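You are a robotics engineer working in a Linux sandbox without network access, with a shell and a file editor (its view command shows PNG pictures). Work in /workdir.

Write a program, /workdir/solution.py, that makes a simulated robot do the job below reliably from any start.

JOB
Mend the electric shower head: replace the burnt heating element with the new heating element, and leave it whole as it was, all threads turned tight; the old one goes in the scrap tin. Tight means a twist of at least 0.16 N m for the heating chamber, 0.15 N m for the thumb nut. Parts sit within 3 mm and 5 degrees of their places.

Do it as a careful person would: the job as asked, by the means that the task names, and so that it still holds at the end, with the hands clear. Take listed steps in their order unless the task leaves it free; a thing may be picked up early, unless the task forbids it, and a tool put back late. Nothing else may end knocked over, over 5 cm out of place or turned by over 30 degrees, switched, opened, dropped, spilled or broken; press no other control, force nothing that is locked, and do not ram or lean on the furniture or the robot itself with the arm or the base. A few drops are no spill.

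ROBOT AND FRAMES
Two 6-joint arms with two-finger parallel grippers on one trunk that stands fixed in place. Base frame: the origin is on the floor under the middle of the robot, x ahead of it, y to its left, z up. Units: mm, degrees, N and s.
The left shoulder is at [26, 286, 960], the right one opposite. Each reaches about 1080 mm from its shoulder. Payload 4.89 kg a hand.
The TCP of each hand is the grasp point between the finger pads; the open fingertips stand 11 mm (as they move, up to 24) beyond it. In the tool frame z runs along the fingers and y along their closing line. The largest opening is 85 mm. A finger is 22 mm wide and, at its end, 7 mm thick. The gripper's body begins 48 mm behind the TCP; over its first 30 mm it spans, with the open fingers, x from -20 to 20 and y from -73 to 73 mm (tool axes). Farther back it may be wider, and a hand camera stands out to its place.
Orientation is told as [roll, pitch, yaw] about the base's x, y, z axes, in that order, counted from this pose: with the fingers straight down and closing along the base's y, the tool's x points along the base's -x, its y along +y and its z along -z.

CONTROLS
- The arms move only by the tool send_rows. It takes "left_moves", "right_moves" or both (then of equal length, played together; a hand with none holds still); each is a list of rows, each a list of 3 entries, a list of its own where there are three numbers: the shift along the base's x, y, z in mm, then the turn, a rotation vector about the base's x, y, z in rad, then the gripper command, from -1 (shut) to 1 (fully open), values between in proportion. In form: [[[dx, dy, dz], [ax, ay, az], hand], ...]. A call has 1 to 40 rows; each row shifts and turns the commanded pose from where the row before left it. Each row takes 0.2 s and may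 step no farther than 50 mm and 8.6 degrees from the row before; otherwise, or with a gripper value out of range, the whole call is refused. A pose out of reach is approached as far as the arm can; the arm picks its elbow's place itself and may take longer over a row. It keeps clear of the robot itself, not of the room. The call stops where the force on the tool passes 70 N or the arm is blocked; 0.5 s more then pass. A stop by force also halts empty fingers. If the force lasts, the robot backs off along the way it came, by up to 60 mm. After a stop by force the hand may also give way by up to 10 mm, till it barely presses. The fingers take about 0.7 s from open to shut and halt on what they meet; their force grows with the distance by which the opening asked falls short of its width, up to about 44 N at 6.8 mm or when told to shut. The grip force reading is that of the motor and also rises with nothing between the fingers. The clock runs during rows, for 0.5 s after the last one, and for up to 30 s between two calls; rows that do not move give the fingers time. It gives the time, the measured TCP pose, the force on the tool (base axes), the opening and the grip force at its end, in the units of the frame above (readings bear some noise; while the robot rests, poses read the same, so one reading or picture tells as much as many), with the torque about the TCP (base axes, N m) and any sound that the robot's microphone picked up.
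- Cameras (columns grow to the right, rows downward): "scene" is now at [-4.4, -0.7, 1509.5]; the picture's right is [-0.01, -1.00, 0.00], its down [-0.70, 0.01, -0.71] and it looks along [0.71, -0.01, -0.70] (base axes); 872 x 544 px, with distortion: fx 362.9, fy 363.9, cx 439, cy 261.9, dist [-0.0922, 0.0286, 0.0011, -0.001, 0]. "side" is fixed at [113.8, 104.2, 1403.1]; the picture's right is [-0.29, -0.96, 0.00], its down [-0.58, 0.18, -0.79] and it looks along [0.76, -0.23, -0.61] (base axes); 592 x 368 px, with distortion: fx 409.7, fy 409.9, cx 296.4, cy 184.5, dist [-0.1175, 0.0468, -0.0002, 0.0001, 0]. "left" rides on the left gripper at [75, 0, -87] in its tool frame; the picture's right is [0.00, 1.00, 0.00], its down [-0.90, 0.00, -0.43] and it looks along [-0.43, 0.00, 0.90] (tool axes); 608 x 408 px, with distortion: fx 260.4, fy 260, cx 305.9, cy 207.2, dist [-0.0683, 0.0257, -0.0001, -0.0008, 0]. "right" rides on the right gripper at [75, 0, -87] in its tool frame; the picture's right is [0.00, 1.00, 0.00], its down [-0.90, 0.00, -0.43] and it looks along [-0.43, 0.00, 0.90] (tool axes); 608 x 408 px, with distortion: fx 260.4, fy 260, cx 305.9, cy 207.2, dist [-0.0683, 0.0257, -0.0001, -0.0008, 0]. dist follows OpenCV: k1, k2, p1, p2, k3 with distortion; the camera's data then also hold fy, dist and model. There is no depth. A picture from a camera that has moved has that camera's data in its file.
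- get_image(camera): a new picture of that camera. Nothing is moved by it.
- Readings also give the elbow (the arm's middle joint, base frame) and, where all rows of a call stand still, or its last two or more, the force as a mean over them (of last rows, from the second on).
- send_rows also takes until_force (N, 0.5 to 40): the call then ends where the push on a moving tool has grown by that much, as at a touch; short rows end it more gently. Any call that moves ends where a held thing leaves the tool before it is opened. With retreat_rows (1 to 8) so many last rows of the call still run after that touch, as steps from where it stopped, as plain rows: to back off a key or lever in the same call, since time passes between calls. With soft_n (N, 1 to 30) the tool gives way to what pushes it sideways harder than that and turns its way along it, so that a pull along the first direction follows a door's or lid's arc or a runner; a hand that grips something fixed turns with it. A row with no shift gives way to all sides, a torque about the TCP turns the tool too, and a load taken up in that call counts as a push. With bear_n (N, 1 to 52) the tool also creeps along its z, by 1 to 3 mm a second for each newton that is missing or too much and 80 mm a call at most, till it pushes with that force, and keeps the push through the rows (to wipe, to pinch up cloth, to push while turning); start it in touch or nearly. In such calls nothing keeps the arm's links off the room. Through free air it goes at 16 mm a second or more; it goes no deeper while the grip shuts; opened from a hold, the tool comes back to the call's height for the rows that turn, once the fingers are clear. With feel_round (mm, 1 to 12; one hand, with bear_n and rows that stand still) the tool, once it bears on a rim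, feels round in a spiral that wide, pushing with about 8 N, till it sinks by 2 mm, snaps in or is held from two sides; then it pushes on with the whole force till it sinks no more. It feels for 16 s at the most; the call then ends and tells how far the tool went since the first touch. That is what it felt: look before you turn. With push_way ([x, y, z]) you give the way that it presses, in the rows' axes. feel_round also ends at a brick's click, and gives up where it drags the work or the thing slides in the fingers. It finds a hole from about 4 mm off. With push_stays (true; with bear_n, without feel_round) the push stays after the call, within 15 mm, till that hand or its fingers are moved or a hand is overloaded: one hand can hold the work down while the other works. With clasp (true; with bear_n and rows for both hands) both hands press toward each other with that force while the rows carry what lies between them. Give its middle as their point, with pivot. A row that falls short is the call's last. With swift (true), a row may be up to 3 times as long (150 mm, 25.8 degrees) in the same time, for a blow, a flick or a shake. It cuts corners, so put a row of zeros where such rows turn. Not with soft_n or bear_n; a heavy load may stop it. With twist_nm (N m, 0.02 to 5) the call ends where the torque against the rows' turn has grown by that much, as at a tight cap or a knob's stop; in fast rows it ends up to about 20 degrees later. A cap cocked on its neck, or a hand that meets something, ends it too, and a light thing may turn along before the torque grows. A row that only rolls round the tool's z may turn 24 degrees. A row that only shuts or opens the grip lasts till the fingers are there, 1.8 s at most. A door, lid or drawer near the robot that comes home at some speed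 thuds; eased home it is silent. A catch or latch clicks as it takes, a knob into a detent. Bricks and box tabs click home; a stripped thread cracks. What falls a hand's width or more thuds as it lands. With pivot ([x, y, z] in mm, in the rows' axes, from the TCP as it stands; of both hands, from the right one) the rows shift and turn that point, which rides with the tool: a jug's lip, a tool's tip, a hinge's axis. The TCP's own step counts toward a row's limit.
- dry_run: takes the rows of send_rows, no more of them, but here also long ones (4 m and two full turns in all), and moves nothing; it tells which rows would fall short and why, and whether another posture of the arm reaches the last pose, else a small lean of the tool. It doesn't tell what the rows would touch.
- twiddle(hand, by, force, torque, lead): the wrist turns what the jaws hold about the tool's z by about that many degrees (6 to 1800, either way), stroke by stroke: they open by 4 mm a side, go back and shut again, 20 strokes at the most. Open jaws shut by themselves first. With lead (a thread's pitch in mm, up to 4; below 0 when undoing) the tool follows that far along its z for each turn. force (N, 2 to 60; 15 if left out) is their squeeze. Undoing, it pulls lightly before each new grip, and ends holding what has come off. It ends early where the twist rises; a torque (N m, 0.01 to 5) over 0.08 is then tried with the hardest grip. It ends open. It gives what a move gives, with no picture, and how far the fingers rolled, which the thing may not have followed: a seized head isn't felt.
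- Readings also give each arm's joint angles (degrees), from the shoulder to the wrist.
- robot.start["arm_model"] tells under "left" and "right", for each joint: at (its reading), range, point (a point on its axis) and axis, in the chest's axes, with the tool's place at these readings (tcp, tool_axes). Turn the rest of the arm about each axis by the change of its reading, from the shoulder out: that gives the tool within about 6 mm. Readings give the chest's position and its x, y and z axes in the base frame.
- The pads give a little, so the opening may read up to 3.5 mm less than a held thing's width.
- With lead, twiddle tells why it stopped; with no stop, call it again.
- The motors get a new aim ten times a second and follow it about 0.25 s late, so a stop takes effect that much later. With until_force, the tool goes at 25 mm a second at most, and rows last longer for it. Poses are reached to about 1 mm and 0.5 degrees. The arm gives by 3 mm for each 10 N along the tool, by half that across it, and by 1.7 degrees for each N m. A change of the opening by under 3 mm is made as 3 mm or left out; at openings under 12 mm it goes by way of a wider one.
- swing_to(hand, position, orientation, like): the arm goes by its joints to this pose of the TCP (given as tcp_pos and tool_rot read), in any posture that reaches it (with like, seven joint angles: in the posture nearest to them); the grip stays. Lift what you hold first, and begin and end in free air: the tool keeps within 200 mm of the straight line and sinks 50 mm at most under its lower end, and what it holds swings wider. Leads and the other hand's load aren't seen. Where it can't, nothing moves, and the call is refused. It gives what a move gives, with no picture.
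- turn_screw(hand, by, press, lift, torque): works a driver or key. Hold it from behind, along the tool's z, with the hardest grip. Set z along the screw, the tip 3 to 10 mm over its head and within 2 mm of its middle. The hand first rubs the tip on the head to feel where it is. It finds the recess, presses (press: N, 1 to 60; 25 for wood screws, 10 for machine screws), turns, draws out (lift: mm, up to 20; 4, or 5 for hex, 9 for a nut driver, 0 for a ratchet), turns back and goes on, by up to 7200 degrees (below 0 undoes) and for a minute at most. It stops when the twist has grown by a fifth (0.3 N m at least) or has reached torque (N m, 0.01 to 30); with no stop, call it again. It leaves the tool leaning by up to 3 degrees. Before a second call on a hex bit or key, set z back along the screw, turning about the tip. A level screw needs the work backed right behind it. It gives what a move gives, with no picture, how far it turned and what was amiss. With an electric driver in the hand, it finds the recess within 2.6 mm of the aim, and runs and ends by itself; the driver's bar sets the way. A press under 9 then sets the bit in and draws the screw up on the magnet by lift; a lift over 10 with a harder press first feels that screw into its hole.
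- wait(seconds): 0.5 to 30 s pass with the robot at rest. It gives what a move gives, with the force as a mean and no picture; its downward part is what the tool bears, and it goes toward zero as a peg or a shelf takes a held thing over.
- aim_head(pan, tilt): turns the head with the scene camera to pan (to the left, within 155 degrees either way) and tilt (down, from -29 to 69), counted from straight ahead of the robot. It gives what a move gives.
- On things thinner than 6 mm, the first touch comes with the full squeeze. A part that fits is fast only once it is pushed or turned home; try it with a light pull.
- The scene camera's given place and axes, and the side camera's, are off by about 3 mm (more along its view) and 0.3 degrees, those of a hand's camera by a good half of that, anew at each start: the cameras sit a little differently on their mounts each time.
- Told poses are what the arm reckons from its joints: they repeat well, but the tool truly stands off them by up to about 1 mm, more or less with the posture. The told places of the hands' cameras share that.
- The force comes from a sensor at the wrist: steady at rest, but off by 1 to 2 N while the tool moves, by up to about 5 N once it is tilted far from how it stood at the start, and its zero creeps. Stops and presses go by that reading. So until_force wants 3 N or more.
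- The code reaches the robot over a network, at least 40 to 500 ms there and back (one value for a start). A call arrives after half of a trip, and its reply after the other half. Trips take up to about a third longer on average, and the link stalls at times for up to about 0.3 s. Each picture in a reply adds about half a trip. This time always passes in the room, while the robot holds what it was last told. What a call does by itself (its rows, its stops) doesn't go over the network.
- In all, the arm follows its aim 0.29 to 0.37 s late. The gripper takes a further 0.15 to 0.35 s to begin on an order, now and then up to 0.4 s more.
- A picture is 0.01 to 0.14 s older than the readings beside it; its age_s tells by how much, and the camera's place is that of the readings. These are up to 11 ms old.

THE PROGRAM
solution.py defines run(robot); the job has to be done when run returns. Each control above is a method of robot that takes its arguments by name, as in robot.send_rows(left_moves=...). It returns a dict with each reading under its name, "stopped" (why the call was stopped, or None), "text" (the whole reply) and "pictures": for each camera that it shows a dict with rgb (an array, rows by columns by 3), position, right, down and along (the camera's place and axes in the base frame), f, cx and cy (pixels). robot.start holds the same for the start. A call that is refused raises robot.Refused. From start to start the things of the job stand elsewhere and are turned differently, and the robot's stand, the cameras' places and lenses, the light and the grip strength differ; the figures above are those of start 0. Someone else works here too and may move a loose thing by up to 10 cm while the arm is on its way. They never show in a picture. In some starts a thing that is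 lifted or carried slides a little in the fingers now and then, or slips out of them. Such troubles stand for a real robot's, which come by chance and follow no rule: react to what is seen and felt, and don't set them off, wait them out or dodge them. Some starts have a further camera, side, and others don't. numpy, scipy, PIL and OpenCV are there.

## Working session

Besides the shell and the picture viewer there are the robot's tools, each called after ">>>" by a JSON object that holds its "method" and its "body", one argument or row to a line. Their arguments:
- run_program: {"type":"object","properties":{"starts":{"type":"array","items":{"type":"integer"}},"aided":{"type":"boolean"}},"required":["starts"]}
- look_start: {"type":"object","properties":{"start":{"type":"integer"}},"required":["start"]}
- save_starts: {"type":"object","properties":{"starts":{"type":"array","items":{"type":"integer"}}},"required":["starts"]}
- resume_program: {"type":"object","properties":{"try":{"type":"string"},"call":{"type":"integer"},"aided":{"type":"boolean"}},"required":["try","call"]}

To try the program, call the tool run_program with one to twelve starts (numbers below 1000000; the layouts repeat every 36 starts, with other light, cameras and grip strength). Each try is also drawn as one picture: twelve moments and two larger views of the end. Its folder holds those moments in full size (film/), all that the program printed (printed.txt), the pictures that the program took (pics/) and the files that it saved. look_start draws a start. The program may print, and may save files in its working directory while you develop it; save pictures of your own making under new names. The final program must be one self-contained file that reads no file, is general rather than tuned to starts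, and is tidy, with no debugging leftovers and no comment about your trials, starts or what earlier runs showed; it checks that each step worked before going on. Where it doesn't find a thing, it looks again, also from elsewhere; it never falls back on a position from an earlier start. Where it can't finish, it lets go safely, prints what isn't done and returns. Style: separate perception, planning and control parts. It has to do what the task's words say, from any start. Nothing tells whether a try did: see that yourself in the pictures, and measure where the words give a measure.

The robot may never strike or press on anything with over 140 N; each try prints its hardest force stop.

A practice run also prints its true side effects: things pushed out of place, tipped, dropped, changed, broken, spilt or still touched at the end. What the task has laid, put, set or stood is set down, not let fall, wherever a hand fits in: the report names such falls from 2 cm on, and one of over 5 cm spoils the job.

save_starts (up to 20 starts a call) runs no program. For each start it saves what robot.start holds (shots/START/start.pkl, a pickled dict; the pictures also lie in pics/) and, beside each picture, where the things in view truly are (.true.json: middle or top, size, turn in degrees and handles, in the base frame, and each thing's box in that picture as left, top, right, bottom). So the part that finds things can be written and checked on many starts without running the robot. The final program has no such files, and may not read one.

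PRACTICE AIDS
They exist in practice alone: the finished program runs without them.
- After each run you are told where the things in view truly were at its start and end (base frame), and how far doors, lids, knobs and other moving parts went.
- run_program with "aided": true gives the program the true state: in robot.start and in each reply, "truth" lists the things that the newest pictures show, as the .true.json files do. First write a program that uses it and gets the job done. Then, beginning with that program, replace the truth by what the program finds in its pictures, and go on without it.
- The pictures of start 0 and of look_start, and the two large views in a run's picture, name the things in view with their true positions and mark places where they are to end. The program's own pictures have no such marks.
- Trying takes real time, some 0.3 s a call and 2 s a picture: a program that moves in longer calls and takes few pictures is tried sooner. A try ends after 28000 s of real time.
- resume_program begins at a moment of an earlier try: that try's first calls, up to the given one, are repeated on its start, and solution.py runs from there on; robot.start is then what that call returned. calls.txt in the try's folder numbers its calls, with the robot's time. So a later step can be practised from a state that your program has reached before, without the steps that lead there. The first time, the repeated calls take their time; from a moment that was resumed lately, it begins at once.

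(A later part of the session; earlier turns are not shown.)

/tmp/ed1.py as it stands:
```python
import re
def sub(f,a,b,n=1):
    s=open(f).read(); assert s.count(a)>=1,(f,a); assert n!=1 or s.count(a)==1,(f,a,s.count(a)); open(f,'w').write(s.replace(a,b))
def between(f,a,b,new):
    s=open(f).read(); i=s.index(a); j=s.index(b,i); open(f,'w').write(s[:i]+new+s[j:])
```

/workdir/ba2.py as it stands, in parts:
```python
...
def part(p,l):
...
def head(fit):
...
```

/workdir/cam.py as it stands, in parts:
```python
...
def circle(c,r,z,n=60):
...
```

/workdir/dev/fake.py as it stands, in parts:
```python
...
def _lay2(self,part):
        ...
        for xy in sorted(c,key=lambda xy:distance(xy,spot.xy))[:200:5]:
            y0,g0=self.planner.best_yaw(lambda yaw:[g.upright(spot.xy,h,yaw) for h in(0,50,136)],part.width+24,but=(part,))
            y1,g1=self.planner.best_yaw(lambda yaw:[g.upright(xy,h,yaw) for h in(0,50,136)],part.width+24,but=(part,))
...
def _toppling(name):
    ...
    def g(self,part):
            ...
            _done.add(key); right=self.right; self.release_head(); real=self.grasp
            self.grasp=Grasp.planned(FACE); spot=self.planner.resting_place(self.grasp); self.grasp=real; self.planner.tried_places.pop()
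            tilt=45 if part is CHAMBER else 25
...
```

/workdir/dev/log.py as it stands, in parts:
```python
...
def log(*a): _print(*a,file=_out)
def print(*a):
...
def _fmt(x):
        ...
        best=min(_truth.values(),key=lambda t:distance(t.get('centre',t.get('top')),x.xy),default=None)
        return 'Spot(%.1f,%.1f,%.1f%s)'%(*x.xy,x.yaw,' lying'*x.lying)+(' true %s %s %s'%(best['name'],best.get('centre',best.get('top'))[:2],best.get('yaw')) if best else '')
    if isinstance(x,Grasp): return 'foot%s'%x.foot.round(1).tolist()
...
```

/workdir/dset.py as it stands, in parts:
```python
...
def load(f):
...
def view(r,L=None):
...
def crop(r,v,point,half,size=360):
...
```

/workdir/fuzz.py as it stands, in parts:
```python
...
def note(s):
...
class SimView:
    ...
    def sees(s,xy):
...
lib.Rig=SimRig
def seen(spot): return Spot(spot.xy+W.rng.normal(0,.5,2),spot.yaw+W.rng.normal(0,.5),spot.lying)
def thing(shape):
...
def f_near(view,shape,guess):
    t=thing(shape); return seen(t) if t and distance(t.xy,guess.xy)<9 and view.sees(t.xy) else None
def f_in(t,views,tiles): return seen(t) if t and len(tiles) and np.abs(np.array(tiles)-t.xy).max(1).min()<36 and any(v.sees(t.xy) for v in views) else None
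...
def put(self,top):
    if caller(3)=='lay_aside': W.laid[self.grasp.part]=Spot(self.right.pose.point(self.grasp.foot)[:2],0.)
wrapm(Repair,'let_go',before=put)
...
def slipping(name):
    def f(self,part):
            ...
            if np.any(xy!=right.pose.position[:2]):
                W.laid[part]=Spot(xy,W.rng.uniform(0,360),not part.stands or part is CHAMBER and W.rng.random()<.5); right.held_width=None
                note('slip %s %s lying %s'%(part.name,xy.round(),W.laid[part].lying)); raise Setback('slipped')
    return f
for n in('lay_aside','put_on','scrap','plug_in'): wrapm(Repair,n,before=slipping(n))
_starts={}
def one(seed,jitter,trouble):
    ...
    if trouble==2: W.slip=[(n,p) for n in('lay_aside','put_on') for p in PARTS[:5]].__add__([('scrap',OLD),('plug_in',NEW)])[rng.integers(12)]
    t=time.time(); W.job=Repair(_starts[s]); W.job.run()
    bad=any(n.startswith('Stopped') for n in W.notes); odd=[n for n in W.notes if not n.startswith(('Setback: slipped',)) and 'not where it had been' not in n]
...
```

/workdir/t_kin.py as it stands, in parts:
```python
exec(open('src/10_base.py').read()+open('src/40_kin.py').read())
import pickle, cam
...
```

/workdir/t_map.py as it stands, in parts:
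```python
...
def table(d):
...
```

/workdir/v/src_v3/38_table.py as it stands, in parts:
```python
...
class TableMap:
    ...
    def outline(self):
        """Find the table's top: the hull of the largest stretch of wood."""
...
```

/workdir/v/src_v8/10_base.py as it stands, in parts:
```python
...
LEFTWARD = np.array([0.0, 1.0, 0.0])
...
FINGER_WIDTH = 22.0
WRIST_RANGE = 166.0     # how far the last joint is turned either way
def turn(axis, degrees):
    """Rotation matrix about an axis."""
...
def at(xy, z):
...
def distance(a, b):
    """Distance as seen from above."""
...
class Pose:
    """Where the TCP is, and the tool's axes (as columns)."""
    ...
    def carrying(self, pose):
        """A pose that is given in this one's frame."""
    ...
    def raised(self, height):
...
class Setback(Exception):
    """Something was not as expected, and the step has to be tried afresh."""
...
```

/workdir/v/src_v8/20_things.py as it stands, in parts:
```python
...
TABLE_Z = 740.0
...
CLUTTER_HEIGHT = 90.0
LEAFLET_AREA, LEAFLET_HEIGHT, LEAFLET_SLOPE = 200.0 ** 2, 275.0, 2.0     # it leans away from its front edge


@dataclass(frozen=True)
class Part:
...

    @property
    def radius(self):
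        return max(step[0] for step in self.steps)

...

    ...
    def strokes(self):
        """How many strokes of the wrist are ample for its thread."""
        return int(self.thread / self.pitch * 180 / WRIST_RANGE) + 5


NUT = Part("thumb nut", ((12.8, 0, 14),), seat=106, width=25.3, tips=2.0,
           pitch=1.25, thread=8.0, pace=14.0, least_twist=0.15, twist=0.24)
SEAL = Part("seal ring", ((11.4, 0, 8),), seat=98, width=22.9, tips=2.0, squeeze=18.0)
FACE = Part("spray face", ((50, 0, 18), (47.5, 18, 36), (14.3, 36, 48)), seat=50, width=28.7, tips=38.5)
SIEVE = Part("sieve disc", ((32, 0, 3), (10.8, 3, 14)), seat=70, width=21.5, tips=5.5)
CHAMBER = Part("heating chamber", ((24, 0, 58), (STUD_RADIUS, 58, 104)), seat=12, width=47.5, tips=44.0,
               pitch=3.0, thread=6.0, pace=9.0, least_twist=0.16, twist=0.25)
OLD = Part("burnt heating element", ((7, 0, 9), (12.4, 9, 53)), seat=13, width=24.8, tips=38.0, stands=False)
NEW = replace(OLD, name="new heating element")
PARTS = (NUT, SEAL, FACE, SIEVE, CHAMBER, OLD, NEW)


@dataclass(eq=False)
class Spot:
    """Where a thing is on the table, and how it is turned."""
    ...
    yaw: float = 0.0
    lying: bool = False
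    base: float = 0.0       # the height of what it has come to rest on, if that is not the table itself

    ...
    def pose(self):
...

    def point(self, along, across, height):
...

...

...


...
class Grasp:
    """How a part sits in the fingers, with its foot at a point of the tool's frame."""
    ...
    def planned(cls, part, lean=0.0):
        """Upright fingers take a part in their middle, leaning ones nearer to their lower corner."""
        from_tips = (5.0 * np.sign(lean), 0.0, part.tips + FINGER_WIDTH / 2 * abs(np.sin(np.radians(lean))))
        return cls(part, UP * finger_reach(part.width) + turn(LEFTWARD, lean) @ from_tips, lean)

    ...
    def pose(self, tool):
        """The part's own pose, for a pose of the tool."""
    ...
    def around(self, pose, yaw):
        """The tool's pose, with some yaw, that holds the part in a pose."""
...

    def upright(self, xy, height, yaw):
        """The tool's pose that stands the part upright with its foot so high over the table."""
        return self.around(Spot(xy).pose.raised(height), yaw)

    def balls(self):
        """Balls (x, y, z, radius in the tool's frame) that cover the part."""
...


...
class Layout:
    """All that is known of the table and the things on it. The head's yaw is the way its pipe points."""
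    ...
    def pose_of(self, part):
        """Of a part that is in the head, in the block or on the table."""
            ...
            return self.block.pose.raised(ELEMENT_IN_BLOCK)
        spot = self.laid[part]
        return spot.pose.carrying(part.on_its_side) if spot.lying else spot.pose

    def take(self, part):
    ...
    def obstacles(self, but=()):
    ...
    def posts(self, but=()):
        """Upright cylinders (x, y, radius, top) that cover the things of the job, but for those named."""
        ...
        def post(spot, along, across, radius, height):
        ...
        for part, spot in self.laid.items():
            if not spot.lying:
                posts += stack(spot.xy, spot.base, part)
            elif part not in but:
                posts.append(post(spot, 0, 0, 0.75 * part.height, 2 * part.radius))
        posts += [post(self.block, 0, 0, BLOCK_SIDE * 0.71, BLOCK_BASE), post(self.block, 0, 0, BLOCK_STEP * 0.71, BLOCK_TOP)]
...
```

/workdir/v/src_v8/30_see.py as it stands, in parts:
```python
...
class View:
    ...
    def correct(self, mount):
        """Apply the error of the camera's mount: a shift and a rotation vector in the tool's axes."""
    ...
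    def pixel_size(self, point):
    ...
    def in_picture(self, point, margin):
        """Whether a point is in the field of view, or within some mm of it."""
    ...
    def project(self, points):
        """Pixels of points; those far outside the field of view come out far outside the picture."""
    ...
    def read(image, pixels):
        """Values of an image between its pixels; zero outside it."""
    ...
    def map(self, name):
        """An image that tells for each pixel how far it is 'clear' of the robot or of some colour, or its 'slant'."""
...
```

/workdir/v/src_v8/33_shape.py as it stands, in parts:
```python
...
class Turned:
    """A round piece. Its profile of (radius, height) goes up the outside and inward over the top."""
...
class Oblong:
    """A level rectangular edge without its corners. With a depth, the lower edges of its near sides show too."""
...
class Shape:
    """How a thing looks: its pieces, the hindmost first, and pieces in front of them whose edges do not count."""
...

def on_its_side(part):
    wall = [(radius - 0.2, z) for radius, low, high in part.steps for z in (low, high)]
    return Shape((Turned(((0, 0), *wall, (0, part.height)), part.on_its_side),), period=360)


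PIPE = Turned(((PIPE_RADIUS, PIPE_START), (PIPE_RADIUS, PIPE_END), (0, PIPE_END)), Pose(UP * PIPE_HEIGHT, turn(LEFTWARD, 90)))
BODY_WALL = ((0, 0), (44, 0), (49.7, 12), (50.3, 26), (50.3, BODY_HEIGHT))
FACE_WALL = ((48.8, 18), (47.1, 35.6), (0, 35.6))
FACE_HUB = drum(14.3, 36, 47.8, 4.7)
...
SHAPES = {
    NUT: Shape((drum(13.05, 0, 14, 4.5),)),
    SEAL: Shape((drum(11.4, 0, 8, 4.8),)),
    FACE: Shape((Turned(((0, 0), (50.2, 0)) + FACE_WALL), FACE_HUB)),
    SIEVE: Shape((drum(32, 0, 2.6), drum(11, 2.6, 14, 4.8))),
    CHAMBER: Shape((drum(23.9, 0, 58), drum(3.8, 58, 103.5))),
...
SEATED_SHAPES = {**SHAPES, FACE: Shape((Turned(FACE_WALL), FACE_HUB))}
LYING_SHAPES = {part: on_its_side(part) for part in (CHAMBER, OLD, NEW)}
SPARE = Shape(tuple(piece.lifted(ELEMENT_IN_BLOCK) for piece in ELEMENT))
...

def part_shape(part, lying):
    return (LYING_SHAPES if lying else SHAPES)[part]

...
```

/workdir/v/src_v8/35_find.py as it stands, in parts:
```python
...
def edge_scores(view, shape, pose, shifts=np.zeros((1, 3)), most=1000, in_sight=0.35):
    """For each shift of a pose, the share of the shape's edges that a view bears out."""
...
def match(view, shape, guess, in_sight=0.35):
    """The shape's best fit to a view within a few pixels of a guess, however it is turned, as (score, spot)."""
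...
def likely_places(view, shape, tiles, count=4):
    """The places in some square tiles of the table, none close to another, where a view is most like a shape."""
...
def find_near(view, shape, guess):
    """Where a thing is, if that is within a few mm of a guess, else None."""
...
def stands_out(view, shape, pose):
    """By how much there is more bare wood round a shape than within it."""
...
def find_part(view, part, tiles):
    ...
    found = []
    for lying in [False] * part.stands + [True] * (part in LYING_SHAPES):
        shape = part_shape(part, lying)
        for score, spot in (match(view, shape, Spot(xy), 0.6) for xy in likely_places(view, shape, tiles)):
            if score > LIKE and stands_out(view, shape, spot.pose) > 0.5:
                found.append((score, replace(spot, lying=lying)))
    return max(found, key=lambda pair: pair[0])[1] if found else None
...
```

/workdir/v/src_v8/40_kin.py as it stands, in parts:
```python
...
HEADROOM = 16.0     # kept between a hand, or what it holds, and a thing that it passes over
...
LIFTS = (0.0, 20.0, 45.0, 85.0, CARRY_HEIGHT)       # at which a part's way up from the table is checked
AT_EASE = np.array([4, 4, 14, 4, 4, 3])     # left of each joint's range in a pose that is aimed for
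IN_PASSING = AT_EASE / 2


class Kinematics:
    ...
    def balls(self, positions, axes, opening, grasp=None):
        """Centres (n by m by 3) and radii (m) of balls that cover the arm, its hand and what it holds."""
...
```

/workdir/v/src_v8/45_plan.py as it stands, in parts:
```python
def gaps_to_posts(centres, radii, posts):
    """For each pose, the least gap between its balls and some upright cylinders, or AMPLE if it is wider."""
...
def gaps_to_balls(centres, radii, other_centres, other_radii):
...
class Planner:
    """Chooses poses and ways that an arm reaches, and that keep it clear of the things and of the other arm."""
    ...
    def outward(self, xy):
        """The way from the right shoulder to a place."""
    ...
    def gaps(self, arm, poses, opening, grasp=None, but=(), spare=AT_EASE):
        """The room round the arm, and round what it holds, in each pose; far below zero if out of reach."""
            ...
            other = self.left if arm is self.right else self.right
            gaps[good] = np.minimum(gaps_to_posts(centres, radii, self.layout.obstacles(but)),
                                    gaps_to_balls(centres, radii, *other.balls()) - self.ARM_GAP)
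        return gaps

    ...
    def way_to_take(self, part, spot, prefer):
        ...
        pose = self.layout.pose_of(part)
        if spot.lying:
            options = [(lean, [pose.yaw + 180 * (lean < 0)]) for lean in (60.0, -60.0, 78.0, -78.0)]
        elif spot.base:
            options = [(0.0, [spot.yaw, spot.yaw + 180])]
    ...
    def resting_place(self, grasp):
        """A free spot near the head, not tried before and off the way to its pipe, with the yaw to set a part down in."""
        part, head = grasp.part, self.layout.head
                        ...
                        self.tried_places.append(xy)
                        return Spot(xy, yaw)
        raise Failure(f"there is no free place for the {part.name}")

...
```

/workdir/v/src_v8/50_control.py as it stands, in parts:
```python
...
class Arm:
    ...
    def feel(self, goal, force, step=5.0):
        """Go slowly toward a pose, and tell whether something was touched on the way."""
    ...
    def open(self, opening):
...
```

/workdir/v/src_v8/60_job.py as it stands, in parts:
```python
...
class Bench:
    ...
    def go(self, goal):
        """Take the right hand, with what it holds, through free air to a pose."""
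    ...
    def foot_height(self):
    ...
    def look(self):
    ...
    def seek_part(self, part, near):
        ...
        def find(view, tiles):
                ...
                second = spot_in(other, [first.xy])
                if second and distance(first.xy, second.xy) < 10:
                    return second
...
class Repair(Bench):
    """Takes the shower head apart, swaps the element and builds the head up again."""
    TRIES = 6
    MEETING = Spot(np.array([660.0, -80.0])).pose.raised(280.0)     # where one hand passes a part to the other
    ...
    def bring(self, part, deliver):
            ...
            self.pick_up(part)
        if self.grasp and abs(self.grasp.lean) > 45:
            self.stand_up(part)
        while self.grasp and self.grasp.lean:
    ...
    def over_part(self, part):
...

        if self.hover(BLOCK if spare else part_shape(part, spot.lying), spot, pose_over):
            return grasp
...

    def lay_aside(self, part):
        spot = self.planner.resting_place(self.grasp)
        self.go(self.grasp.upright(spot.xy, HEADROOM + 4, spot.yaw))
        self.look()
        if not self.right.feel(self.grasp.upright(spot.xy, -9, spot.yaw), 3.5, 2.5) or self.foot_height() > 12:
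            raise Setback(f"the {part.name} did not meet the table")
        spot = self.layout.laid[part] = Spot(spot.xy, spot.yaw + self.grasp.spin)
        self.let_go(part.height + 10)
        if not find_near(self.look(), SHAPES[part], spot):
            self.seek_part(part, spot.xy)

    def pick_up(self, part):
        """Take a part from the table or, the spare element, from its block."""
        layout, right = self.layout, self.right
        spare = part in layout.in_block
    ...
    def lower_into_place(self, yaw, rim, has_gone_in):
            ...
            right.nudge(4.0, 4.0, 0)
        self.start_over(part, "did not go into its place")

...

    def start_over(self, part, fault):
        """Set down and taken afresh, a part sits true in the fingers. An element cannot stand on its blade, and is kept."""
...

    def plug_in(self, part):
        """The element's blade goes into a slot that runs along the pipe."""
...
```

```bash
cd /workdir; cat > /tmp/e30.py <<'EOF'
exec(open('/tmp/ed1.py').read())
f='src/20_things.py'
between(f,'''    @property
    def on_its_side(self):''','''    @property
    def strokes(self):''','')
sub(f,'''        return int(self.thread / self.pitch * 180 / WRIST_RANGE) + 5
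''','''        return int(self.thread / self.pitch * 180 / WRIST_RANGE) + 5

    def resting(self, tilt):
        """Its pose in the frame of a spot on which it rests with some tilt."""
        radius, low, high = max(self.steps)
        foot = {STANDING: (0, 0, 0), LYING: (-(low + high) / 2, 0, radius), UPSIDE_DOWN: (0, 0, self.height)}[tilt]
        return Pose(np.array(foot, float), turn(LEFTWARD, tilt))

    def pose_on(self, spot):
        return spot.pose.carrying(self.resting(spot.tilt))
''')
sub(f,'''# it leans away from its front edge
''','''# it leans away from its front edge
STANDING, LYING, UPSIDE_DOWN = 0, 90, 180       # the tilts with which a part can rest
''')
sub(f,'''PARTS = (NUT, SEAL, FACE, SIEVE, CHAMBER, OLD, NEW)
''','''PARTS = (NUT, SEAL, FACE, SIEVE, CHAMBER, OLD, NEW)
RINGS = (NUT, SEAL)     # both their ends look alike
''')
sub(f,"    lying: bool = False\n","    tilt: int = STANDING\n")
sub(f,'''        from_tips = (5.0 * np.sign(lean), 0.0, part.tips + FINGER_WIDTH / 2 * abs(np.sin(np.radians(lean))))
''','''        corner = min(FINGER_WIDTH / 2 * abs(np.sin(np.radians(lean))), 0.6 * part.height)
        from_tips = (5.0 * np.sign(lean), 0.0, part.tips + corner)
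''')
between(f,'''    def upright(self, xy, height, yaw):
        """The tool's pose that stands''','''    def balls(self):''','''    def spot(self, xy, yaw):
        """How the part rests once the tool has set it down with some yaw: lying if it is held from its foot's side."""
        return Spot(xy, yaw + 180 * (self.lean < 0), LYING) if abs(self.lean) > 90 else Spot(xy, yaw + self.spin)

    def over(self, xy, height, yaw):
        """The tool's pose, with some yaw, that holds the part so high over a place on the table."""
        return self.around(self.part.pose_on(self.spot(xy, yaw)).raised(height), yaw)

''')
sub(f,'''        spot = self.laid[part]
        return spot.pose.carrying(part.on_its_side) if spot.lying else spot.pose
''','''        return part.pose_on(self.laid[part])
''')
sub(f,"            if not spot.lying:\n","            if spot.tilt != LYING:\n")
sub(f,"post(spot, 0, 0, 0.75 * part.height, 2 * part.radius)","post(spot, 0, 0, max(0.75 * part.height, part.radius + 2), 2 * part.radius)")
f='src/33_shape.py'
sub(f,"part.on_its_side),), period=360)","part.resting(LYING)),), period=180 if part in RINGS else 360)")
sub(f,"for part in (CHAMBER, OLD, NEW)}","for part in (*RINGS, CHAMBER, OLD, NEW)}")
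sub(f,'''def part_shape(part, lying):
    return (LYING_SHAPES if lying else SHAPES)[part]''','''def part_shape(part, tilt):
    return (LYING_SHAPES if tilt == LYING else SHAPES)[part]''')
f='src/35_find.py'
sub(f,'''    for lying in [False] * part.stands + [True] * (part in LYING_SHAPES):
        shape = part_shape(part, lying)''','''    for tilt in [STANDING] * part.stands + [LYING] * (part in LYING_SHAPES):
        shape = part_shape(part, tilt)''')
sub(f,"replace(spot, lying=lying)","replace(spot, tilt=tilt)")
f='src/45_plan.py'
sub(f,'''        if spot.lying:
            options = [(lean, [pose.yaw + 180 * (lean < 0)]) for lean in (60.0, -60.0, 78.0, -78.0)]
''','''        if spot.tilt == LYING:
            leans = (-60.0, -120.0, 120.0) if part in RINGS else (60.0, -60.0, 78.0, -78.0)
            options = [(lean, [pose.yaw + 180 * (lean < 0)]) for lean in leans]
        elif spot.tilt == UPSIDE_DOWN:
            options = [(-150.0, None)]
''')
sub(f,'''            gaps[good] = np.minimum(gaps_to_posts(centres, radii, self.layout.obstacles(but)),
                                    gaps_to_balls(centres, radii, *other.balls()) - self.ARM_GAP)
''','''            gaps[good] = np.min([gaps_to_posts(centres, radii, self.layout.obstacles(but)),
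                                 gaps_to_balls(centres, radii, *other.balls()) - self.ARM_GAP,
                                 (centres[..., 2] - radii)[:, radii >= LINK_RADIUS].min(1) - TABLE_Z], 0)
''')
sub(f,"                        return Spot(xy, yaw)\n","                        return xy, yaw\n")
sub(f,'"""A free spot near the head, not tried','"""A free place near the head, not tried')
sub(f,"grasp.upright(","grasp.over(",0)
f='src/40_kin.py'
sub(f,"IN_PASSING = AT_EASE / 2\n","IN_PASSING = AT_EASE / 2\nLINK_RADIUS = 46.0      # of the forearm and the wrist\n")
sub(f,", 46, ",", LINK_RADIUS, ",0)
f='src/60_job.py'
sub(f,"grasp.upright(","grasp.over(",0)
sub(f,"part_shape(part, spot.lying)","part_shape(part, spot.tilt)")
between(f,"    def lay_aside(self, part):","    def pick_up(self, part):",'''    def lay_aside(self, part):
        xy, yaw = self.planner.resting_place(self.grasp)
        spot = self.grasp.spot(xy, yaw)
        self.go(self.grasp.over(xy, HEADROOM + 4, yaw))
        self.look()
        touched = self.right.feel(self.grasp.over(xy, -9, yaw), 3.5, 2.5)
        if not touched or self.foot_height() > part.resting(spot.tilt).position[2] + 12:
            raise Setback(f"the {part.name} did not meet the table")
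        self.layout.laid[part] = spot
        self.let_go(part.height + 10)
        if not find_near(self.look(), part_shape(part, spot.tilt), spot):
            self.seek_part(part, xy)

''')
sub(f,"        if self.grasp and abs(self.grasp.lean) > 45:\n","        if self.grasp and abs(self.grasp.lean) > 45 and part not in RINGS:\n")
sub(f,'''        self.start_over(part, "did not go into its place")''','''        self.start_over(part, "did not go into its place", upside_down=part is NUT)''')
between(f,"    def start_over(self, part, fault):","    def plug_in(self, part):",'''    def start_over(self, part, fault, upside_down=False):
        """Set down and taken afresh, a part sits true in the fingers. An element cannot stand on its blade, and is kept."""
        if part.stands:
            self.get_clear(False)
            self.lay_aside(part)
        if upside_down:
            self.layout.laid[part].tilt += UPSIDE_DOWN * (self.layout.laid[part].tilt == STANDING)
        raise Setback(f"the {part.name} {fault}")

''')
sub(f,"TRIES = 6","TRIES = 8")
sub('dev/log.py',"' lying'*x.lying","' tilt%d'%x.tilt*bool(x.tilt)")
sub('dev/fake.py',"g.upright(","g.over(",0)
sub('dev/fake.py',"grasp.upright(","grasp.over(",0)
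sub('dev/fake.py',"spot=self.planner.resting_place(self.grasp)","spot=Spot(*self.planner.resting_place(self.grasp))")
EOF
python3 /tmp/e30.py && ./mk.sh; cat lib.py; cat t_fp4.py
```

```text
2068 solution.py
import glob
exec(''.join(open(f).read() for f in sorted(glob.glob('/workdir/src/*.py'))))
"""false alarms of find_seated (part absent) and find_on_face"""
import dset,pickle,glob
from lib import *
P={p.name:p for p in PARTS}; nxt={NEW:CHAMBER,CHAMBER:SIEVE,SIEVE:FACE,FACE:SEAL,SEAL:NUT}; res={}; onface={SEAL:[],NUT:[]}
for f in pickle.load(open('v/seat.pkl','rb')):
    r=dset.load(f); v=dset.view(r).correct(r['mount']); part=P[r['fitted'][-1]]; head=Spot(*r['head'])
    if part in nxt: res.setdefault(nxt[part].name,[]).append(find_seated(v,head,nxt[part]))
    if part in(FACE,SEAL):
        s=find_on_face(v,nxt[part],head); onface[nxt[part]].append(s)
        if s: print(f,nxt[part].name,s)
for k,x in res.items(): print(k,len(x),[round(a,1) for a in x if a is not None])
for n in range(53,58):
    try: r=dset.load('runs/026_start428/d%03d.pkl'%n)
    except: break
    v=dset.view(r).correct(r['mount']); print(n,r['where'],find_on_face(v,SEAL,Spot(*r['head'])),r['truth'].get('seal ring'))
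```

```bash
cd /workdir; cat > /tmp/e31.py <<'EOF'
exec(open('/tmp/ed1.py').read())
sub('src/60_job.py','''        if upside_down:
            self.layout.laid[part].tilt += UPSIDE_DOWN * (self.layout.laid[part].tilt == STANDING)
''','''        if upside_down and self.layout.laid[part].tilt == STANDING:
            self.layout.laid[part].tilt = UPSIDE_DOWN
''')
EOF
python3 /tmp/e31.py
cat > t_ring.py <<'EOF'
"""standing vs lying rings: scores at the true place"""
import os; os.environ['OMP_NUM_THREADS']=os.environ['OPENBLAS_NUM_THREADS']='1'
import dset,pickle,glob,sys,random,time
from lib import *
def sc(v,part,tilt,xy):
    shape=part_shape(part,tilt); out=[]
    for p in likely_places(v,shape,[xy],2):
        s,spot=match(v,shape,Spot(p),0.6); out.append((round(float(s),2),round(float(stands_out(v,shape,spot.pose)),2),round(distance(spot.xy,xy),1),round(spot.yaw)))
    return max(out,default=(0,0,0,0))
fs=[]
if sys.argv[1]=='edge': fs=sorted(glob.glob('runs/027_start441/d0[12]*.pkl'))+sorted(glob.glob('runs/027_start442/d0[67]*.pkl'))
else:
    fs=sorted(glob.glob('runs/02[567]*/d*.pkl')); random.seed(int(sys.argv[2])); random.shuffle(fs); fs=fs[:int(sys.argv[3])]
for f in fs:
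    r=dset.load(f)
    if r['camera']!='right': continue
    v=dset.view(r).correct(r['mount'])
    for part in RINGS:
        t=r['truth'].get(part.name)
        if not t or t['centre'][2]>756 or r['held']==part.name or (t.get('tilt')==90)!=(sys.argv[1]=='edge'): continue
        xy=np.array(t['centre'][:2]); 
        if not v.in_picture(at(xy,745),-10): continue
        print(f[5:-4],part.name[:4],t.get('tilt'),t.get('yaw'),'px%.2f'%v.pixel_size(at(xy,745)),'stand',*sc(v,part,0,xy),'lying',*sc(v,part,90,xy),flush=True)
EOF
python3 t_ring.py edge; python3 t_ring.py flat 1 500 > /tmp/r1.txt; wc -l /tmp/r1.txt; awk '$12>0.48 && $13>0.3 && $12>$7-0.08' /tmp/r1.txt
```

```text
027_start441/d017 thum 90 149.0 px1.36 stand 0.31 0.83 7.0 0 lying 0.5 0.01 45.3 -78
027_start441/d018 thum 90 149.0 px1.58 stand 0.23 0.81 39.4 0 lying 0.62 0.92 39.5 62
027_start441/d019 thum 90 149.0 px1.57 stand 0.11 0.31 19.1 0 lying 0.26 -0.21 47.6 88
027_start441/d020 thum 90 149.0 px1.27 stand 0.44 0.82 3.6 0 lying 0.43 0.61 3.1 59
027_start441/d021 thum 90 149.0 px1.51 stand 0.37 0.44 2.5 0 lying 0.5 0.41 2.3 -28
027_start441/d022 thum 90 149.0 px1.25 stand 0.47 0.43 7.2 0 lying 0.49 0.59 7.9 56
027_start441/d023 thum 90 149.0 px1.43 stand 0.37 0.8 7.0 0 lying 0.48 0.79 2.9 59
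027_start441/d024 thum 90 149.0 px1.60 stand 0.47 0.26 6.7 0 lying 0.84 0.78 38.4 79
027_start441/d025 thum 90 149.0 px1.78 stand 0.36 0.85 10.6 0 lying 0.43 0.71 3.7 -13
027_start441/d026 thum 90 149.0 px1.44 stand 0.33 0.82 7.6 0 lying 0.43 0.66 3.3 59
027_start441/d027 thum 90 149.0 px1.94 stand 0.31 0.19 7.2 0 lying 0.46 -0.51 45.9 -55
027_start441/d028 thum 90 149.0 px1.42 stand 0.36 0.29 6.8 0 lying 0.52 0.49 3.2 59
027_start442/d068 seal 90 -52.0 px1.24 stand 0.5 0.97 4.7 0 lying 0.78 0.96 0.5 38
027_start442/d069 seal 90 -52.0 px1.23 stand 0.47 0.9 2.9 0 lying 0.52 -0.11 14.2 45
027_start442/d070 seal 90 -52.0 px1.23 stand 0.42 0.87 3.6 0 lying 0.63 0.96 0.2 37
027_start442/d071 seal 90 -52.0 px1.23 stand 0.48 0.97 4.8 0 lying 0.74 0.94 0.2 37
027_start442/d072 seal 90 -52.0 px0.62 stand 0.35 0.91 2.0 0 lying 0.68 0.96 0.5 37
027_start442/d073 seal 90 -52.0 px1.23 stand 0.5 0.96 4.6 0 lying 0.77 0.97 0.2 37
027_start442/d074 seal 90 -52.0 px1.23 stand 0.46 0.89 2.7 0 lying 0.47 0.67 0.3 37
027_start442/d075 seal 90 -52.0 px1.23 stand 0.47 0.77 4.1 0 lying 0.63 0.96 0.2 37
027_start442/d076 seal 90 -52.0 px1.24 stand 0.51 0.97 4.2 0 lying 0.73 0.93 0.3 37
027_start442/d077 seal 90 -52.0 px0.62 stand 0.27 0.85 3.2 0 lying 0.73 0.95 0.1 38
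027_start442/d078 seal 90 -52.0 px1.24 stand 0.49 0.97 4.7 0 lying 0.78 0.96 0.3 38
027_start442/d079 seal 90 -52.0 px1.23 stand 0.48 0.88 1.0 0 lying 0.52 -0.03 15.8 46
450 /tmp/r1.txt
025_start319/d034 seal 0 16.0 px1.41 stand 0.56 0.95 1.7 0 lying 0.5 0.95 15.4 -52
027_start444/d018 thum 0 124.0 px1.13 stand 0.22 -0.09 33.8 0 lying 0.82 0.32 37.6 -60
026_start426/d042 thum 0 71.0 px1.07 stand 0.44 0.57 2.1 0 lying 0.6 0.6 39.7 51
025_start321/d034 thum 0 140.0 px1.27 stand 0.31 0.4 10.9 0 lying 0.65 0.34 22.4 55
025_start321/d030 thum 0 140.0 px1.01 stand 0.68 0.47 1.1 0 lying 0.66 0.59 7.4 -56
026_start416/d048 thum 0 76.0 px0.77 stand 0.58 0.78 0.4 0 lying 0.56 0.65 9.7 -52
026_start398/d048 thum 0 -2.0 px1.15 stand 0.18 0.19 26.9 0 lying 0.52 0.51 41.7 48
026_start410/d021 seal 0 -85.0 px1.15 stand 0.52 0.27 9.9 0 lying 0.57 0.32 13.2 57
026_start429/d028 seal 0 -22.0 px0.91 stand 0.23 -0.45 43.2 0 lying 0.74 0.52 11.7 62
027_start442/d033 seal 0 -32.0 px1.13 stand 0.19 0.26 5.1 0 lying 0.6 0.44 46.8 22
026_start421/d035 thum 0 -169.0 px1.50 stand 0.65 0.71 1.7 0 lying 0.58 0.59 5.7 -9
027_start450/d024 thum 0 -19.0 px1.12 stand 0.45 0.84 1.3 0 lying 0.5 0.65 7.1 -64
026_start421/d047 thum 0 -169.0 px1.76 stand 0.63 0.82 1.4 0 lying 0.83 0.32 38.8 67
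025_start318/d026 seal 0 -148.0 px0.83 stand 0.43 0.53 12.5 0 lying 0.54 0.34 41.8 16
025_start319/d019 thum 0 166.0 px0.69 stand 0.75 0.8 0.3 0 lying 0.7 0.47 6.2 -85
027_start442/d065 thum 0 -164.0 px0.68 stand 0.69 0.89 0.5 0 lying 0.73 0.56 6.6 -57
025_start309/d042 thum 0 82.0 px0.82 stand 0.15 -0.04 30.4 0 lying 0.52 0.35 46.4 49
```

```bash
cd /workdir; cat > t_ring2.py <<'EOF'
import dset,sys
from lib import *
ims=[]
for n in (17,20,21,22,23,24,25,28):
    r=dset.load('runs/027_start441/d%03d.pkl'%n); v=dset.view(r).correct(r['mount']); t=r['truth']['thumb nut']
    im,M=dset.crop(r,v,t['centre'],22,320); spot=Spot(np.array(t['centre'][:2]),t['yaw']-90)
    sh=LYING_SHAPES[NUT]; s,sp=match(v,sh,spot)
    for spot_,col in ((spot,(0,255,0)),(sp,(0,0,255))):
        for p in v.project(spot_.pose.point(sh.strokes(v,spot_.pose).mean(1))): cv2.circle(im,tuple(np.round(M@[*p,1]).astype(int)),1,col,-1)
    print(n,t,round(s,2),sp.xy.round(1),round(sp.yaw),edge_scores(v,sh,spot.pose).round(2)); ims.append(im)
cv2.imwrite('v/a.png',np.vstack([np.hstack(ims[:4]),np.hstack(ims[4:])]))
EOF
python3 t_ring2.py
```

```text
17 {'name': 'thumb nut', 'centre': [943.0, -47.0, 752.0], 'size': [26.0, 25.0, 14.0], 'yaw': 149.0, 'tilt': 90, 'foot_top_z': [735.0, 770.0]} 0.48 [943.6 -44.4] 59 [0.27]
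20 {'name': 'thumb nut', 'centre': [943.0, -47.0, 752.0], 'size': [26.0, 25.0, 14.0], 'yaw': 149.0, 'tilt': 90, 'foot_top_z': [735.0, 770.0]} 0.43 [941.7 -44.3] 59 [0.13]
21 {'name': 'thumb nut', 'centre': [943.0, -47.0, 752.0], 'size': [26.0, 25.0, 14.0], 'yaw': 149.0, 'tilt': 90, 'foot_top_z': [735.0, 770.0]} 0.52 [937.3 -44.1] -22 [-0.13]
22 {'name': 'thumb nut', 'centre': [943.0, -47.0, 752.0], 'size': [26.0, 25.0, 14.0], 'yaw': 149.0, 'tilt': 90, 'foot_top_z': [735.0, 770.0]} 0.49 [935.2 -45.8] 56 [-0.14]
23 {'name': 'thumb nut', 'centre': [943.0, -47.0, 752.0], 'size': [26.0, 25.0, 14.0], 'yaw': 149.0, 'tilt': 90, 'foot_top_z': [735.0, 770.0]} 0.48 [944.9 -44.8] 59 [0.31]
24 {'name': 'thumb nut', 'centre': [943.0, -47.0, 752.0], 'size': [26.0, 25.0, 14.0], 'yaw': 149.0, 'tilt': 90, 'foot_top_z': [735.0, 770.0]} 0.46 [940.7 -43.7] 2 [0.21]
25 {'name': 'thumb nut', 'centre': [943.0, -47.0, 752.0], 'size': [26.0, 25.0, 14.0], 'yaw': 149.0, 'tilt': 90, 'foot_top_z': [735.0, 770.0]} 0.4 [941.6 -47.6] -7 [0.39]
28 {'name': 'thumb nut', 'centre': [943.0, -47.0, 752.0], 'size': [26.0, 25.0, 14.0], 'yaw': 149.0, 'tilt': 90, 'foot_top_z': [735.0, 770.0]} 0.51 [945.9 -48.8] 60 [0.37]
```

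View /workdir/v/a.png

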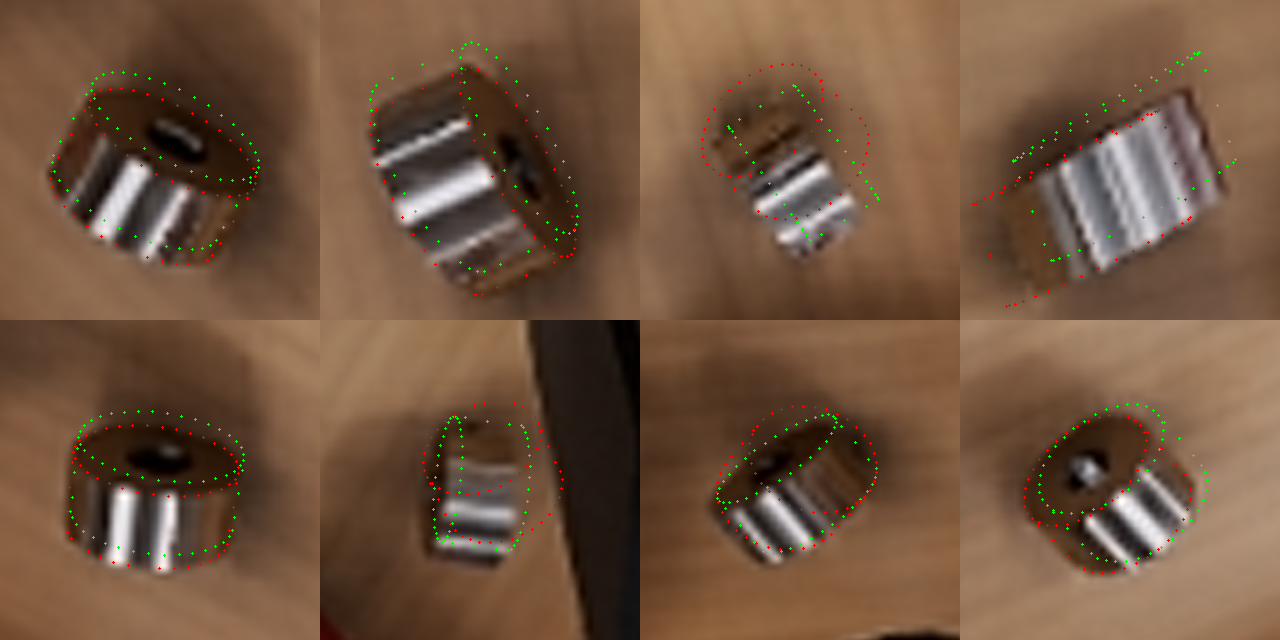

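```bash
cd /workdir; cat > t_ring.py <<'EOF'
"""standing vs lying rings: scores at the true place"""
import os; os.environ['OMP_NUM_THREADS']=os.environ['OPENBLAS_NUM_THREADS']='1'
import dset,pickle,glob,sys,random,time
from lib import *
P={p.name:p for p in PARTS}
if len(sys.argv)>4:
    b=LYING_SHAPES[NUT]; R=NUT.radius
    LYING_SHAPES[NUT]=replace(b,pieces=b.pieces[:1]+tuple(Oblong(14,w,R+np.sqrt(R*R-w*w/4),2.) for w in eval(sys.argv[4])))
def sc(v,part,tilt,xy):
    shape=part_shape(part,tilt); out=[]
    for p in likely_places(v,shape,[xy],2):
        s,spot=match(v,shape,Spot(p),0.6); out.append((round(float(s),2),round(float(stands_out(v,shape,spot.pose)),2),round(distance(spot.xy,xy),1),round(spot.yaw)))
    return max([o for o in out if o[1]>.5],default=(0,0,0,0))
fs=[]
if sys.argv[1]=='edge': fs=sorted(glob.glob('runs/027_start441/d0*.pkl'))+sorted(glob.glob('runs/027_start442/d0[67]*.pkl'))[:0]
else:
    fs=sorted(glob.glob('runs/02[567]*/d*.pkl')); random.seed(int(sys.argv[2])); random.shuffle(fs); fs=fs[:int(sys.argv[3])]
for f in fs:
    r=dset.load(f)
    if r['camera']!='right' or not r['tin']: continue
    v=dset.view(r).correct(r['mount'])
    for part in RINGS:
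        t=r['truth'].get(part.name)
        if not t or t['centre'][2]>756 or r['held'] or (t.get('tilt')==90)!=(sys.argv[1]=='edge'): continue
        xy=np.array(t['centre'][:2]); 
        if not v.in_picture(at(xy,745),-10): continue
        L=Layout(None,Spot(*r['head']),Spot(*r['block']),Spot(*r['tin']),[P[n] for n in r['fitted']],{P[n]:Spot(x) for n,x in r['laid'].items() if n!=part.name})
        w=v.between(L.posts())
        print(f[5:-4],part.name[:4],t.get('tilt'),t.get('yaw'),'px%.2f'%v.pixel_size(at(xy,745)),'stand',*sc(w,part,0,xy),'lying',*sc(w,part,90,xy),flush=True)
EOF
python3 t_ring.py edge 0 0 "(4,9,14)" & python3 t_ring.py flat 1 900 "(4,9,14)" > /tmp/r1.txt; wait; wc -l /tmp/r1.txt; awk '$12>0.48 && $12>$7-0.08' /tmp/r1.txt
```

```text
027_start441/d017 thum 90 149.0 px1.36 stand 0.31 0.83 7.0 0 lying 0.44 0.88 2.8 59
027_start441/d018 thum 90 149.0 px1.58 stand 0.23 0.81 39.4 0 lying 0.33 0.93 40.9 62
027_start441/d019 thum 90 149.0 px1.57 stand 0 0 0 0 lying 0 0 0 0
027_start441/d020 thum 90 149.0 px1.27 stand 0.44 0.82 3.6 0 lying 0.45 0.83 3.7 60
027_start441/d021 thum 90 149.0 px1.51 stand 0 0 0 0 lying 0.32 0.52 5.7 9
027_start441/d022 thum 90 149.0 px1.25 stand 0.31 0.72 9.3 0 lying 0.61 0.73 8.3 56
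027_start441/d023 thum 90 149.0 px1.43 stand 0.37 0.8 7.0 0 lying 0.45 0.88 2.9 61
027_start441/d024 thum 90 149.0 px1.60 stand 0 0 0 0 lying 0.52 0.76 47.9 80
027_start441/d025 thum 90 149.0 px1.78 stand 0.36 0.85 10.6 0 lying 0.4 0.81 2.4 64
027_start441/d026 thum 90 149.0 px1.44 stand 0.33 0.82 7.6 0 lying 0 0 0 0
027_start441/d027 thum 90 149.0 px1.94 stand 0.26 0.75 13.0 0 lying 0.39 0.84 3.6 58
027_start441/d028 thum 90 149.0 px1.42 stand 0 0 0 0 lying 0.42 0.75 3.8 60
027_start441/d030 thum 90 149.0 px2.48 stand 0.31 0.79 16.7 0 lying 0.5 0.81 4.3 56
027_start441/d031 thum 90 149.0 px1.94 stand 0 0 0 0 lying 0 0 0 0
601 /tmp/r1.txt
025_start319/d034 seal 0 16.0 px1.41 stand 0.56 0.95 1.7 0 lying 0.5 0.95 15.4 -52
027_start444/d018 thum 0 124.0 px1.13 stand 0.18 0.91 0.5 0 lying 0.54 0.51 35.7 -60
025_start318/d020 thum 0 71.0 px0.74 stand 0 0 0 0 lying 0.66 0.75 12.6 14
```

```bash
cd /workdir; cat > /tmp/e32.py <<'EOF'
exec(open('/tmp/ed1.py').read())
between('src/33_shape.py',"def on_its_side(part):","PIPE = Turned",'''def on_its_side(part):
    """Of the shiny nut, the borders between its uppermost facets show more plainly than its outline."""
    wall = [(radius - 0.2, z) for radius, low, high in part.steps for z in (low, high)]
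    facets = [Oblong(part.height, width, 2 * part.radius - sag, 2.0) for width, sag in ((4, 0.2), (9, 0.8), (14, 2.1)) if part is NUT]
    return Shape((Turned(((0, 0), *wall, (0, part.height)), part.resting(LYING)), *facets), period=180 if part in RINGS else 360)


''')
sub('src/60_job.py',"                if second and distance(first.xy, second.xy) < 10:","                if second and second.tilt == first.tilt and distance(first.xy, second.xy) < 10:")
f='fuzz.py'
sub(f,"spot.yaw+W.rng.normal(0,.5),spot.lying)","spot.yaw+W.rng.normal(0,.5),spot.tilt%180)")
sub(f,"    t=thing(shape); return seen(t) if t and distance(t.xy,guess.xy)<9 and view.sees(t.xy) else None","    t=thing(shape); return replace(seen(t),tilt=guess.tilt) if t and distance(t.xy,guess.xy)<9 and view.sees(t.xy) else None")
sub(f,"W.laid[self.grasp.part]=Spot(self.right.pose.point(self.grasp.foot)[:2],0.)","W.laid[self.grasp.part]=copy(self.layout.laid[self.grasp.part])")
sub(f,"not part.stands or part is CHAMBER and W.rng.random()<.5)","90*(not part.stands or part in RINGS or part is CHAMBER and W.rng.random()<.5))")
sub(f,"W.laid[part].lying","W.laid[part].tilt")
sub(f,"    t=time.time(); W.job=Repair","    if trouble==3: W.slip=[(n,p) for n in('lay_aside','put_on') for p in RINGS][rng.integers(4)]\n    W.flip=trouble==4\n    t=time.time(); W.job=Repair")
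sub(f,"_starts={}","def flip(self,*a):\n    if W.flip and self.grasp.part is NUT: W.flip=False; self.start_over(NUT,'slipped',True)\nwrapm(Repair,'lower_into_place',before=flip)\nwrapm(Repair,'lay_aside',before=lambda self,p:self.grasp.lean and note('slip: lean %d'%self.grasp.lean+' '*len(W.notes)))\n_starts={}")
EOF
python3 /tmp/e32.py; time W=420 ./fz.sh 0 40 15 3; grep -c "lean -\?120" /tmp/f.txt
```

```text
      6 FAIL      34 ok   
FAIL 3 L3 2s 446 slip thumb nut [ 414. -589.] lying 90 | right has no free way. @nut:pick_up/over_part/hover/pose_over/release_head/go_left | right has no free way. @get_clear/release_head/go_left | Stopped: right has no free way. @get_clear/release_head/go_left
FAIL 8 L8 7s 990 slip thumb nut [ 759. -151.] lying 90 | right has no free way. @nut:pick_up/over_part/hover/pose_over/release_head/go_left | right has no free way. @get_clear/release_head/go_left | Stopped: right has no free way. @get_clear/release_head/go_left
FAIL 17 L17 3s 443 slip thumb nut [905.   4.] lying 90 | right has no free way. @nut:pick_up/over_part/hover/pose_over/release_head/go_left | right has no free way. @get_clear/release_head/go_left | Stopped: right has no free way. @get_clear/release_head/go_left
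FAIL 21 L27 8s 997 slip seal ring [ 560. -592.] lying 90 | right has no free way. @ring:pick_up/over_part/hover/pose_over/release_head/go_left | right has no free way. @get_clear/release_head/go_left | Stopped: right has no free way. @get_clear/release_head/go_left
FAIL 36 L14 9s 1036 slip thumb nut [ 953. -223.] lying 90 | slip: lean -120   | slip: lean -120    | slip: lean -120     | slip: lean -120      | slip: lean -120       | slip: lean -120        | slip: lean -120         | slip: lean -120          | slip: lean -60           | Stopped: there is no free place for the spray face. @face:take_off/rise
FAIL 37 L21 12s 985 slip thumb nut [ 874. -271.] lying 90 | right has no free way. @nut:pick_up/over_part/hover/pose_over/release_head/go_left | right has no free way. @get_clear/release_head/go_left | Stopped: right has no free way. @get_clear/release_head/go_left
13
real	3m13.126s
user	5m55.759s
sys	0m1.498s
```

```bash
cd /workdir; cat > /tmp/dbg.py <<'EOF'
import sys; sys.path.insert(0,'/workdir')
import fuzz; from fuzz import *
w=Planner.way_to_take; n=[0]
def w2(self,part,spot,prefer):
    r=w(self,part,spot,prefer)
    if spot.tilt==90 and not self.left.held_width and n[0]<1:
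        n[0]+=1; pose=self.layout.pose_of(part); print(' spot',spot.xy.round(),round(spot.yaw),'head',self.layout.head.xy.round(),'outward',round(self.outward(spot.xy)),'far',round(distance(spot.xy,self.right.model.shoulder)))
        for lean in (60,-60,90,-90,120,-120):
            g=Grasp.planned(part,lean); print('  ',lean,self.gaps(self.right,[g.around(pose.raised(l),pose.yaw+180*(lean<0)) for l in LIFTS],self.right.opening,but=(part,)).round())
    return r
Planner.way_to_take=w2
for s in map(int,sys.argv[1:]): n[0]=0; one(s,15,3)
EOF
python3 /tmp/dbg.py 3 8 17 21 37 | cut -c1-150
```

```text
 spot [ 414. -589.] 20 head [ 526. -563.] outward -25 far 393
   60 [-21. -13.   3.  42.  50.]
   -60 [-37. -17.  -8.  21.  50.]
   90 [17. 23. 30. 50. 50.]
   -90 [ 8. 20. 30. 50. 50.]
   120 [-999. -999. -999. -999.   50.]
   -120 [-999. -999. -999. -999.   50.]
FAIL 3 L3 2s 446 slip thumb nut [ 414. -589.] lying 90 | Setback: the right hand has no free way. @nut:pick_up/g/over_part/hover/pose_over/g/release_h
 spot [ 759. -151.] 14 head [ 672. -105.] outward 21 far 749
   60 [  27.   27.   27.   33. -999.]
   -60 [-999. -999. -999. -999. -999.]
   90 [11. 13. 19. 28. 50.]
   -90 [-999. -999. -999. -999. -999.]
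   120 [-20. -18.  -5.  24.  50.]
   -120 [-999. -999. -999. -999. -999.]
FAIL 8 L8 8s 990 slip thumb nut [ 759. -151.] lying 90 | Setback: the right hand has no free way. @nut:pick_up/g/over_part/hover/pose_over/g/release_h
 spot [904.   3.] 304 head [827. -81.] outward 27 far 944
   60 [-999. -999. -999. -999. -999.]
   -60 [-999. -999. -999. -999. -999.]
   90 [-999. -999. -999. -999. -999.]
   -90 [-999. -999. -999. -999. -999.]
   120 [-999. -999. -999. -999. -999.]
   -120 [-999. -999. -999. -999. -999.]
FAIL 17 L17 3s 443 slip thumb nut [905.   4.] lying 90 | Setback: the right hand has no free way. @nut:pick_up/g/over_part/hover/pose_over/g/release_h
 spot [ 561. -592.] 147 head [ 469. -583.] outward -19 far 530
   60 [-999. -999. -999. -999. -999.]
   -60 [-22. -18.  -8.  19.  50.]
   90 [-999. -999. -999. -999. -999.]
   -90 [ 9. 11. 16. 24. 50.]
   120 [-999. -999. -999. -999. -999.]
   -120 [-24. -16.  -6.  18.  39.]
FAIL 21 L27 8s 997 slip seal ring [ 560. -592.] lying 90 | Setback: the right hand has no free way. @ring:pick_up/g/over_part/hover/pose_over/g/releas
 spot [ 874. -271.] 177 head [ 829. -174.] outward 10 far 827
   60 [-999. -999. -999. -999. -999.]
   -60 [-19. -17.   0.  23.  50.]
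   90 [-999. -999. -999. -999. -999.]
   -90 [-0.  0. 15. 27. 50.]
   120 [-999. -999. -999. -999. -999.]
   -120 [-999. -999. -999. -999. -999.]
FAIL 37 L21 11s 985 slip thumb nut [ 874. -271.] lying 90 | Setback: the right hand has no free way. @nut:pick_up/g/over_part/hover/pose_over/g/releas
```

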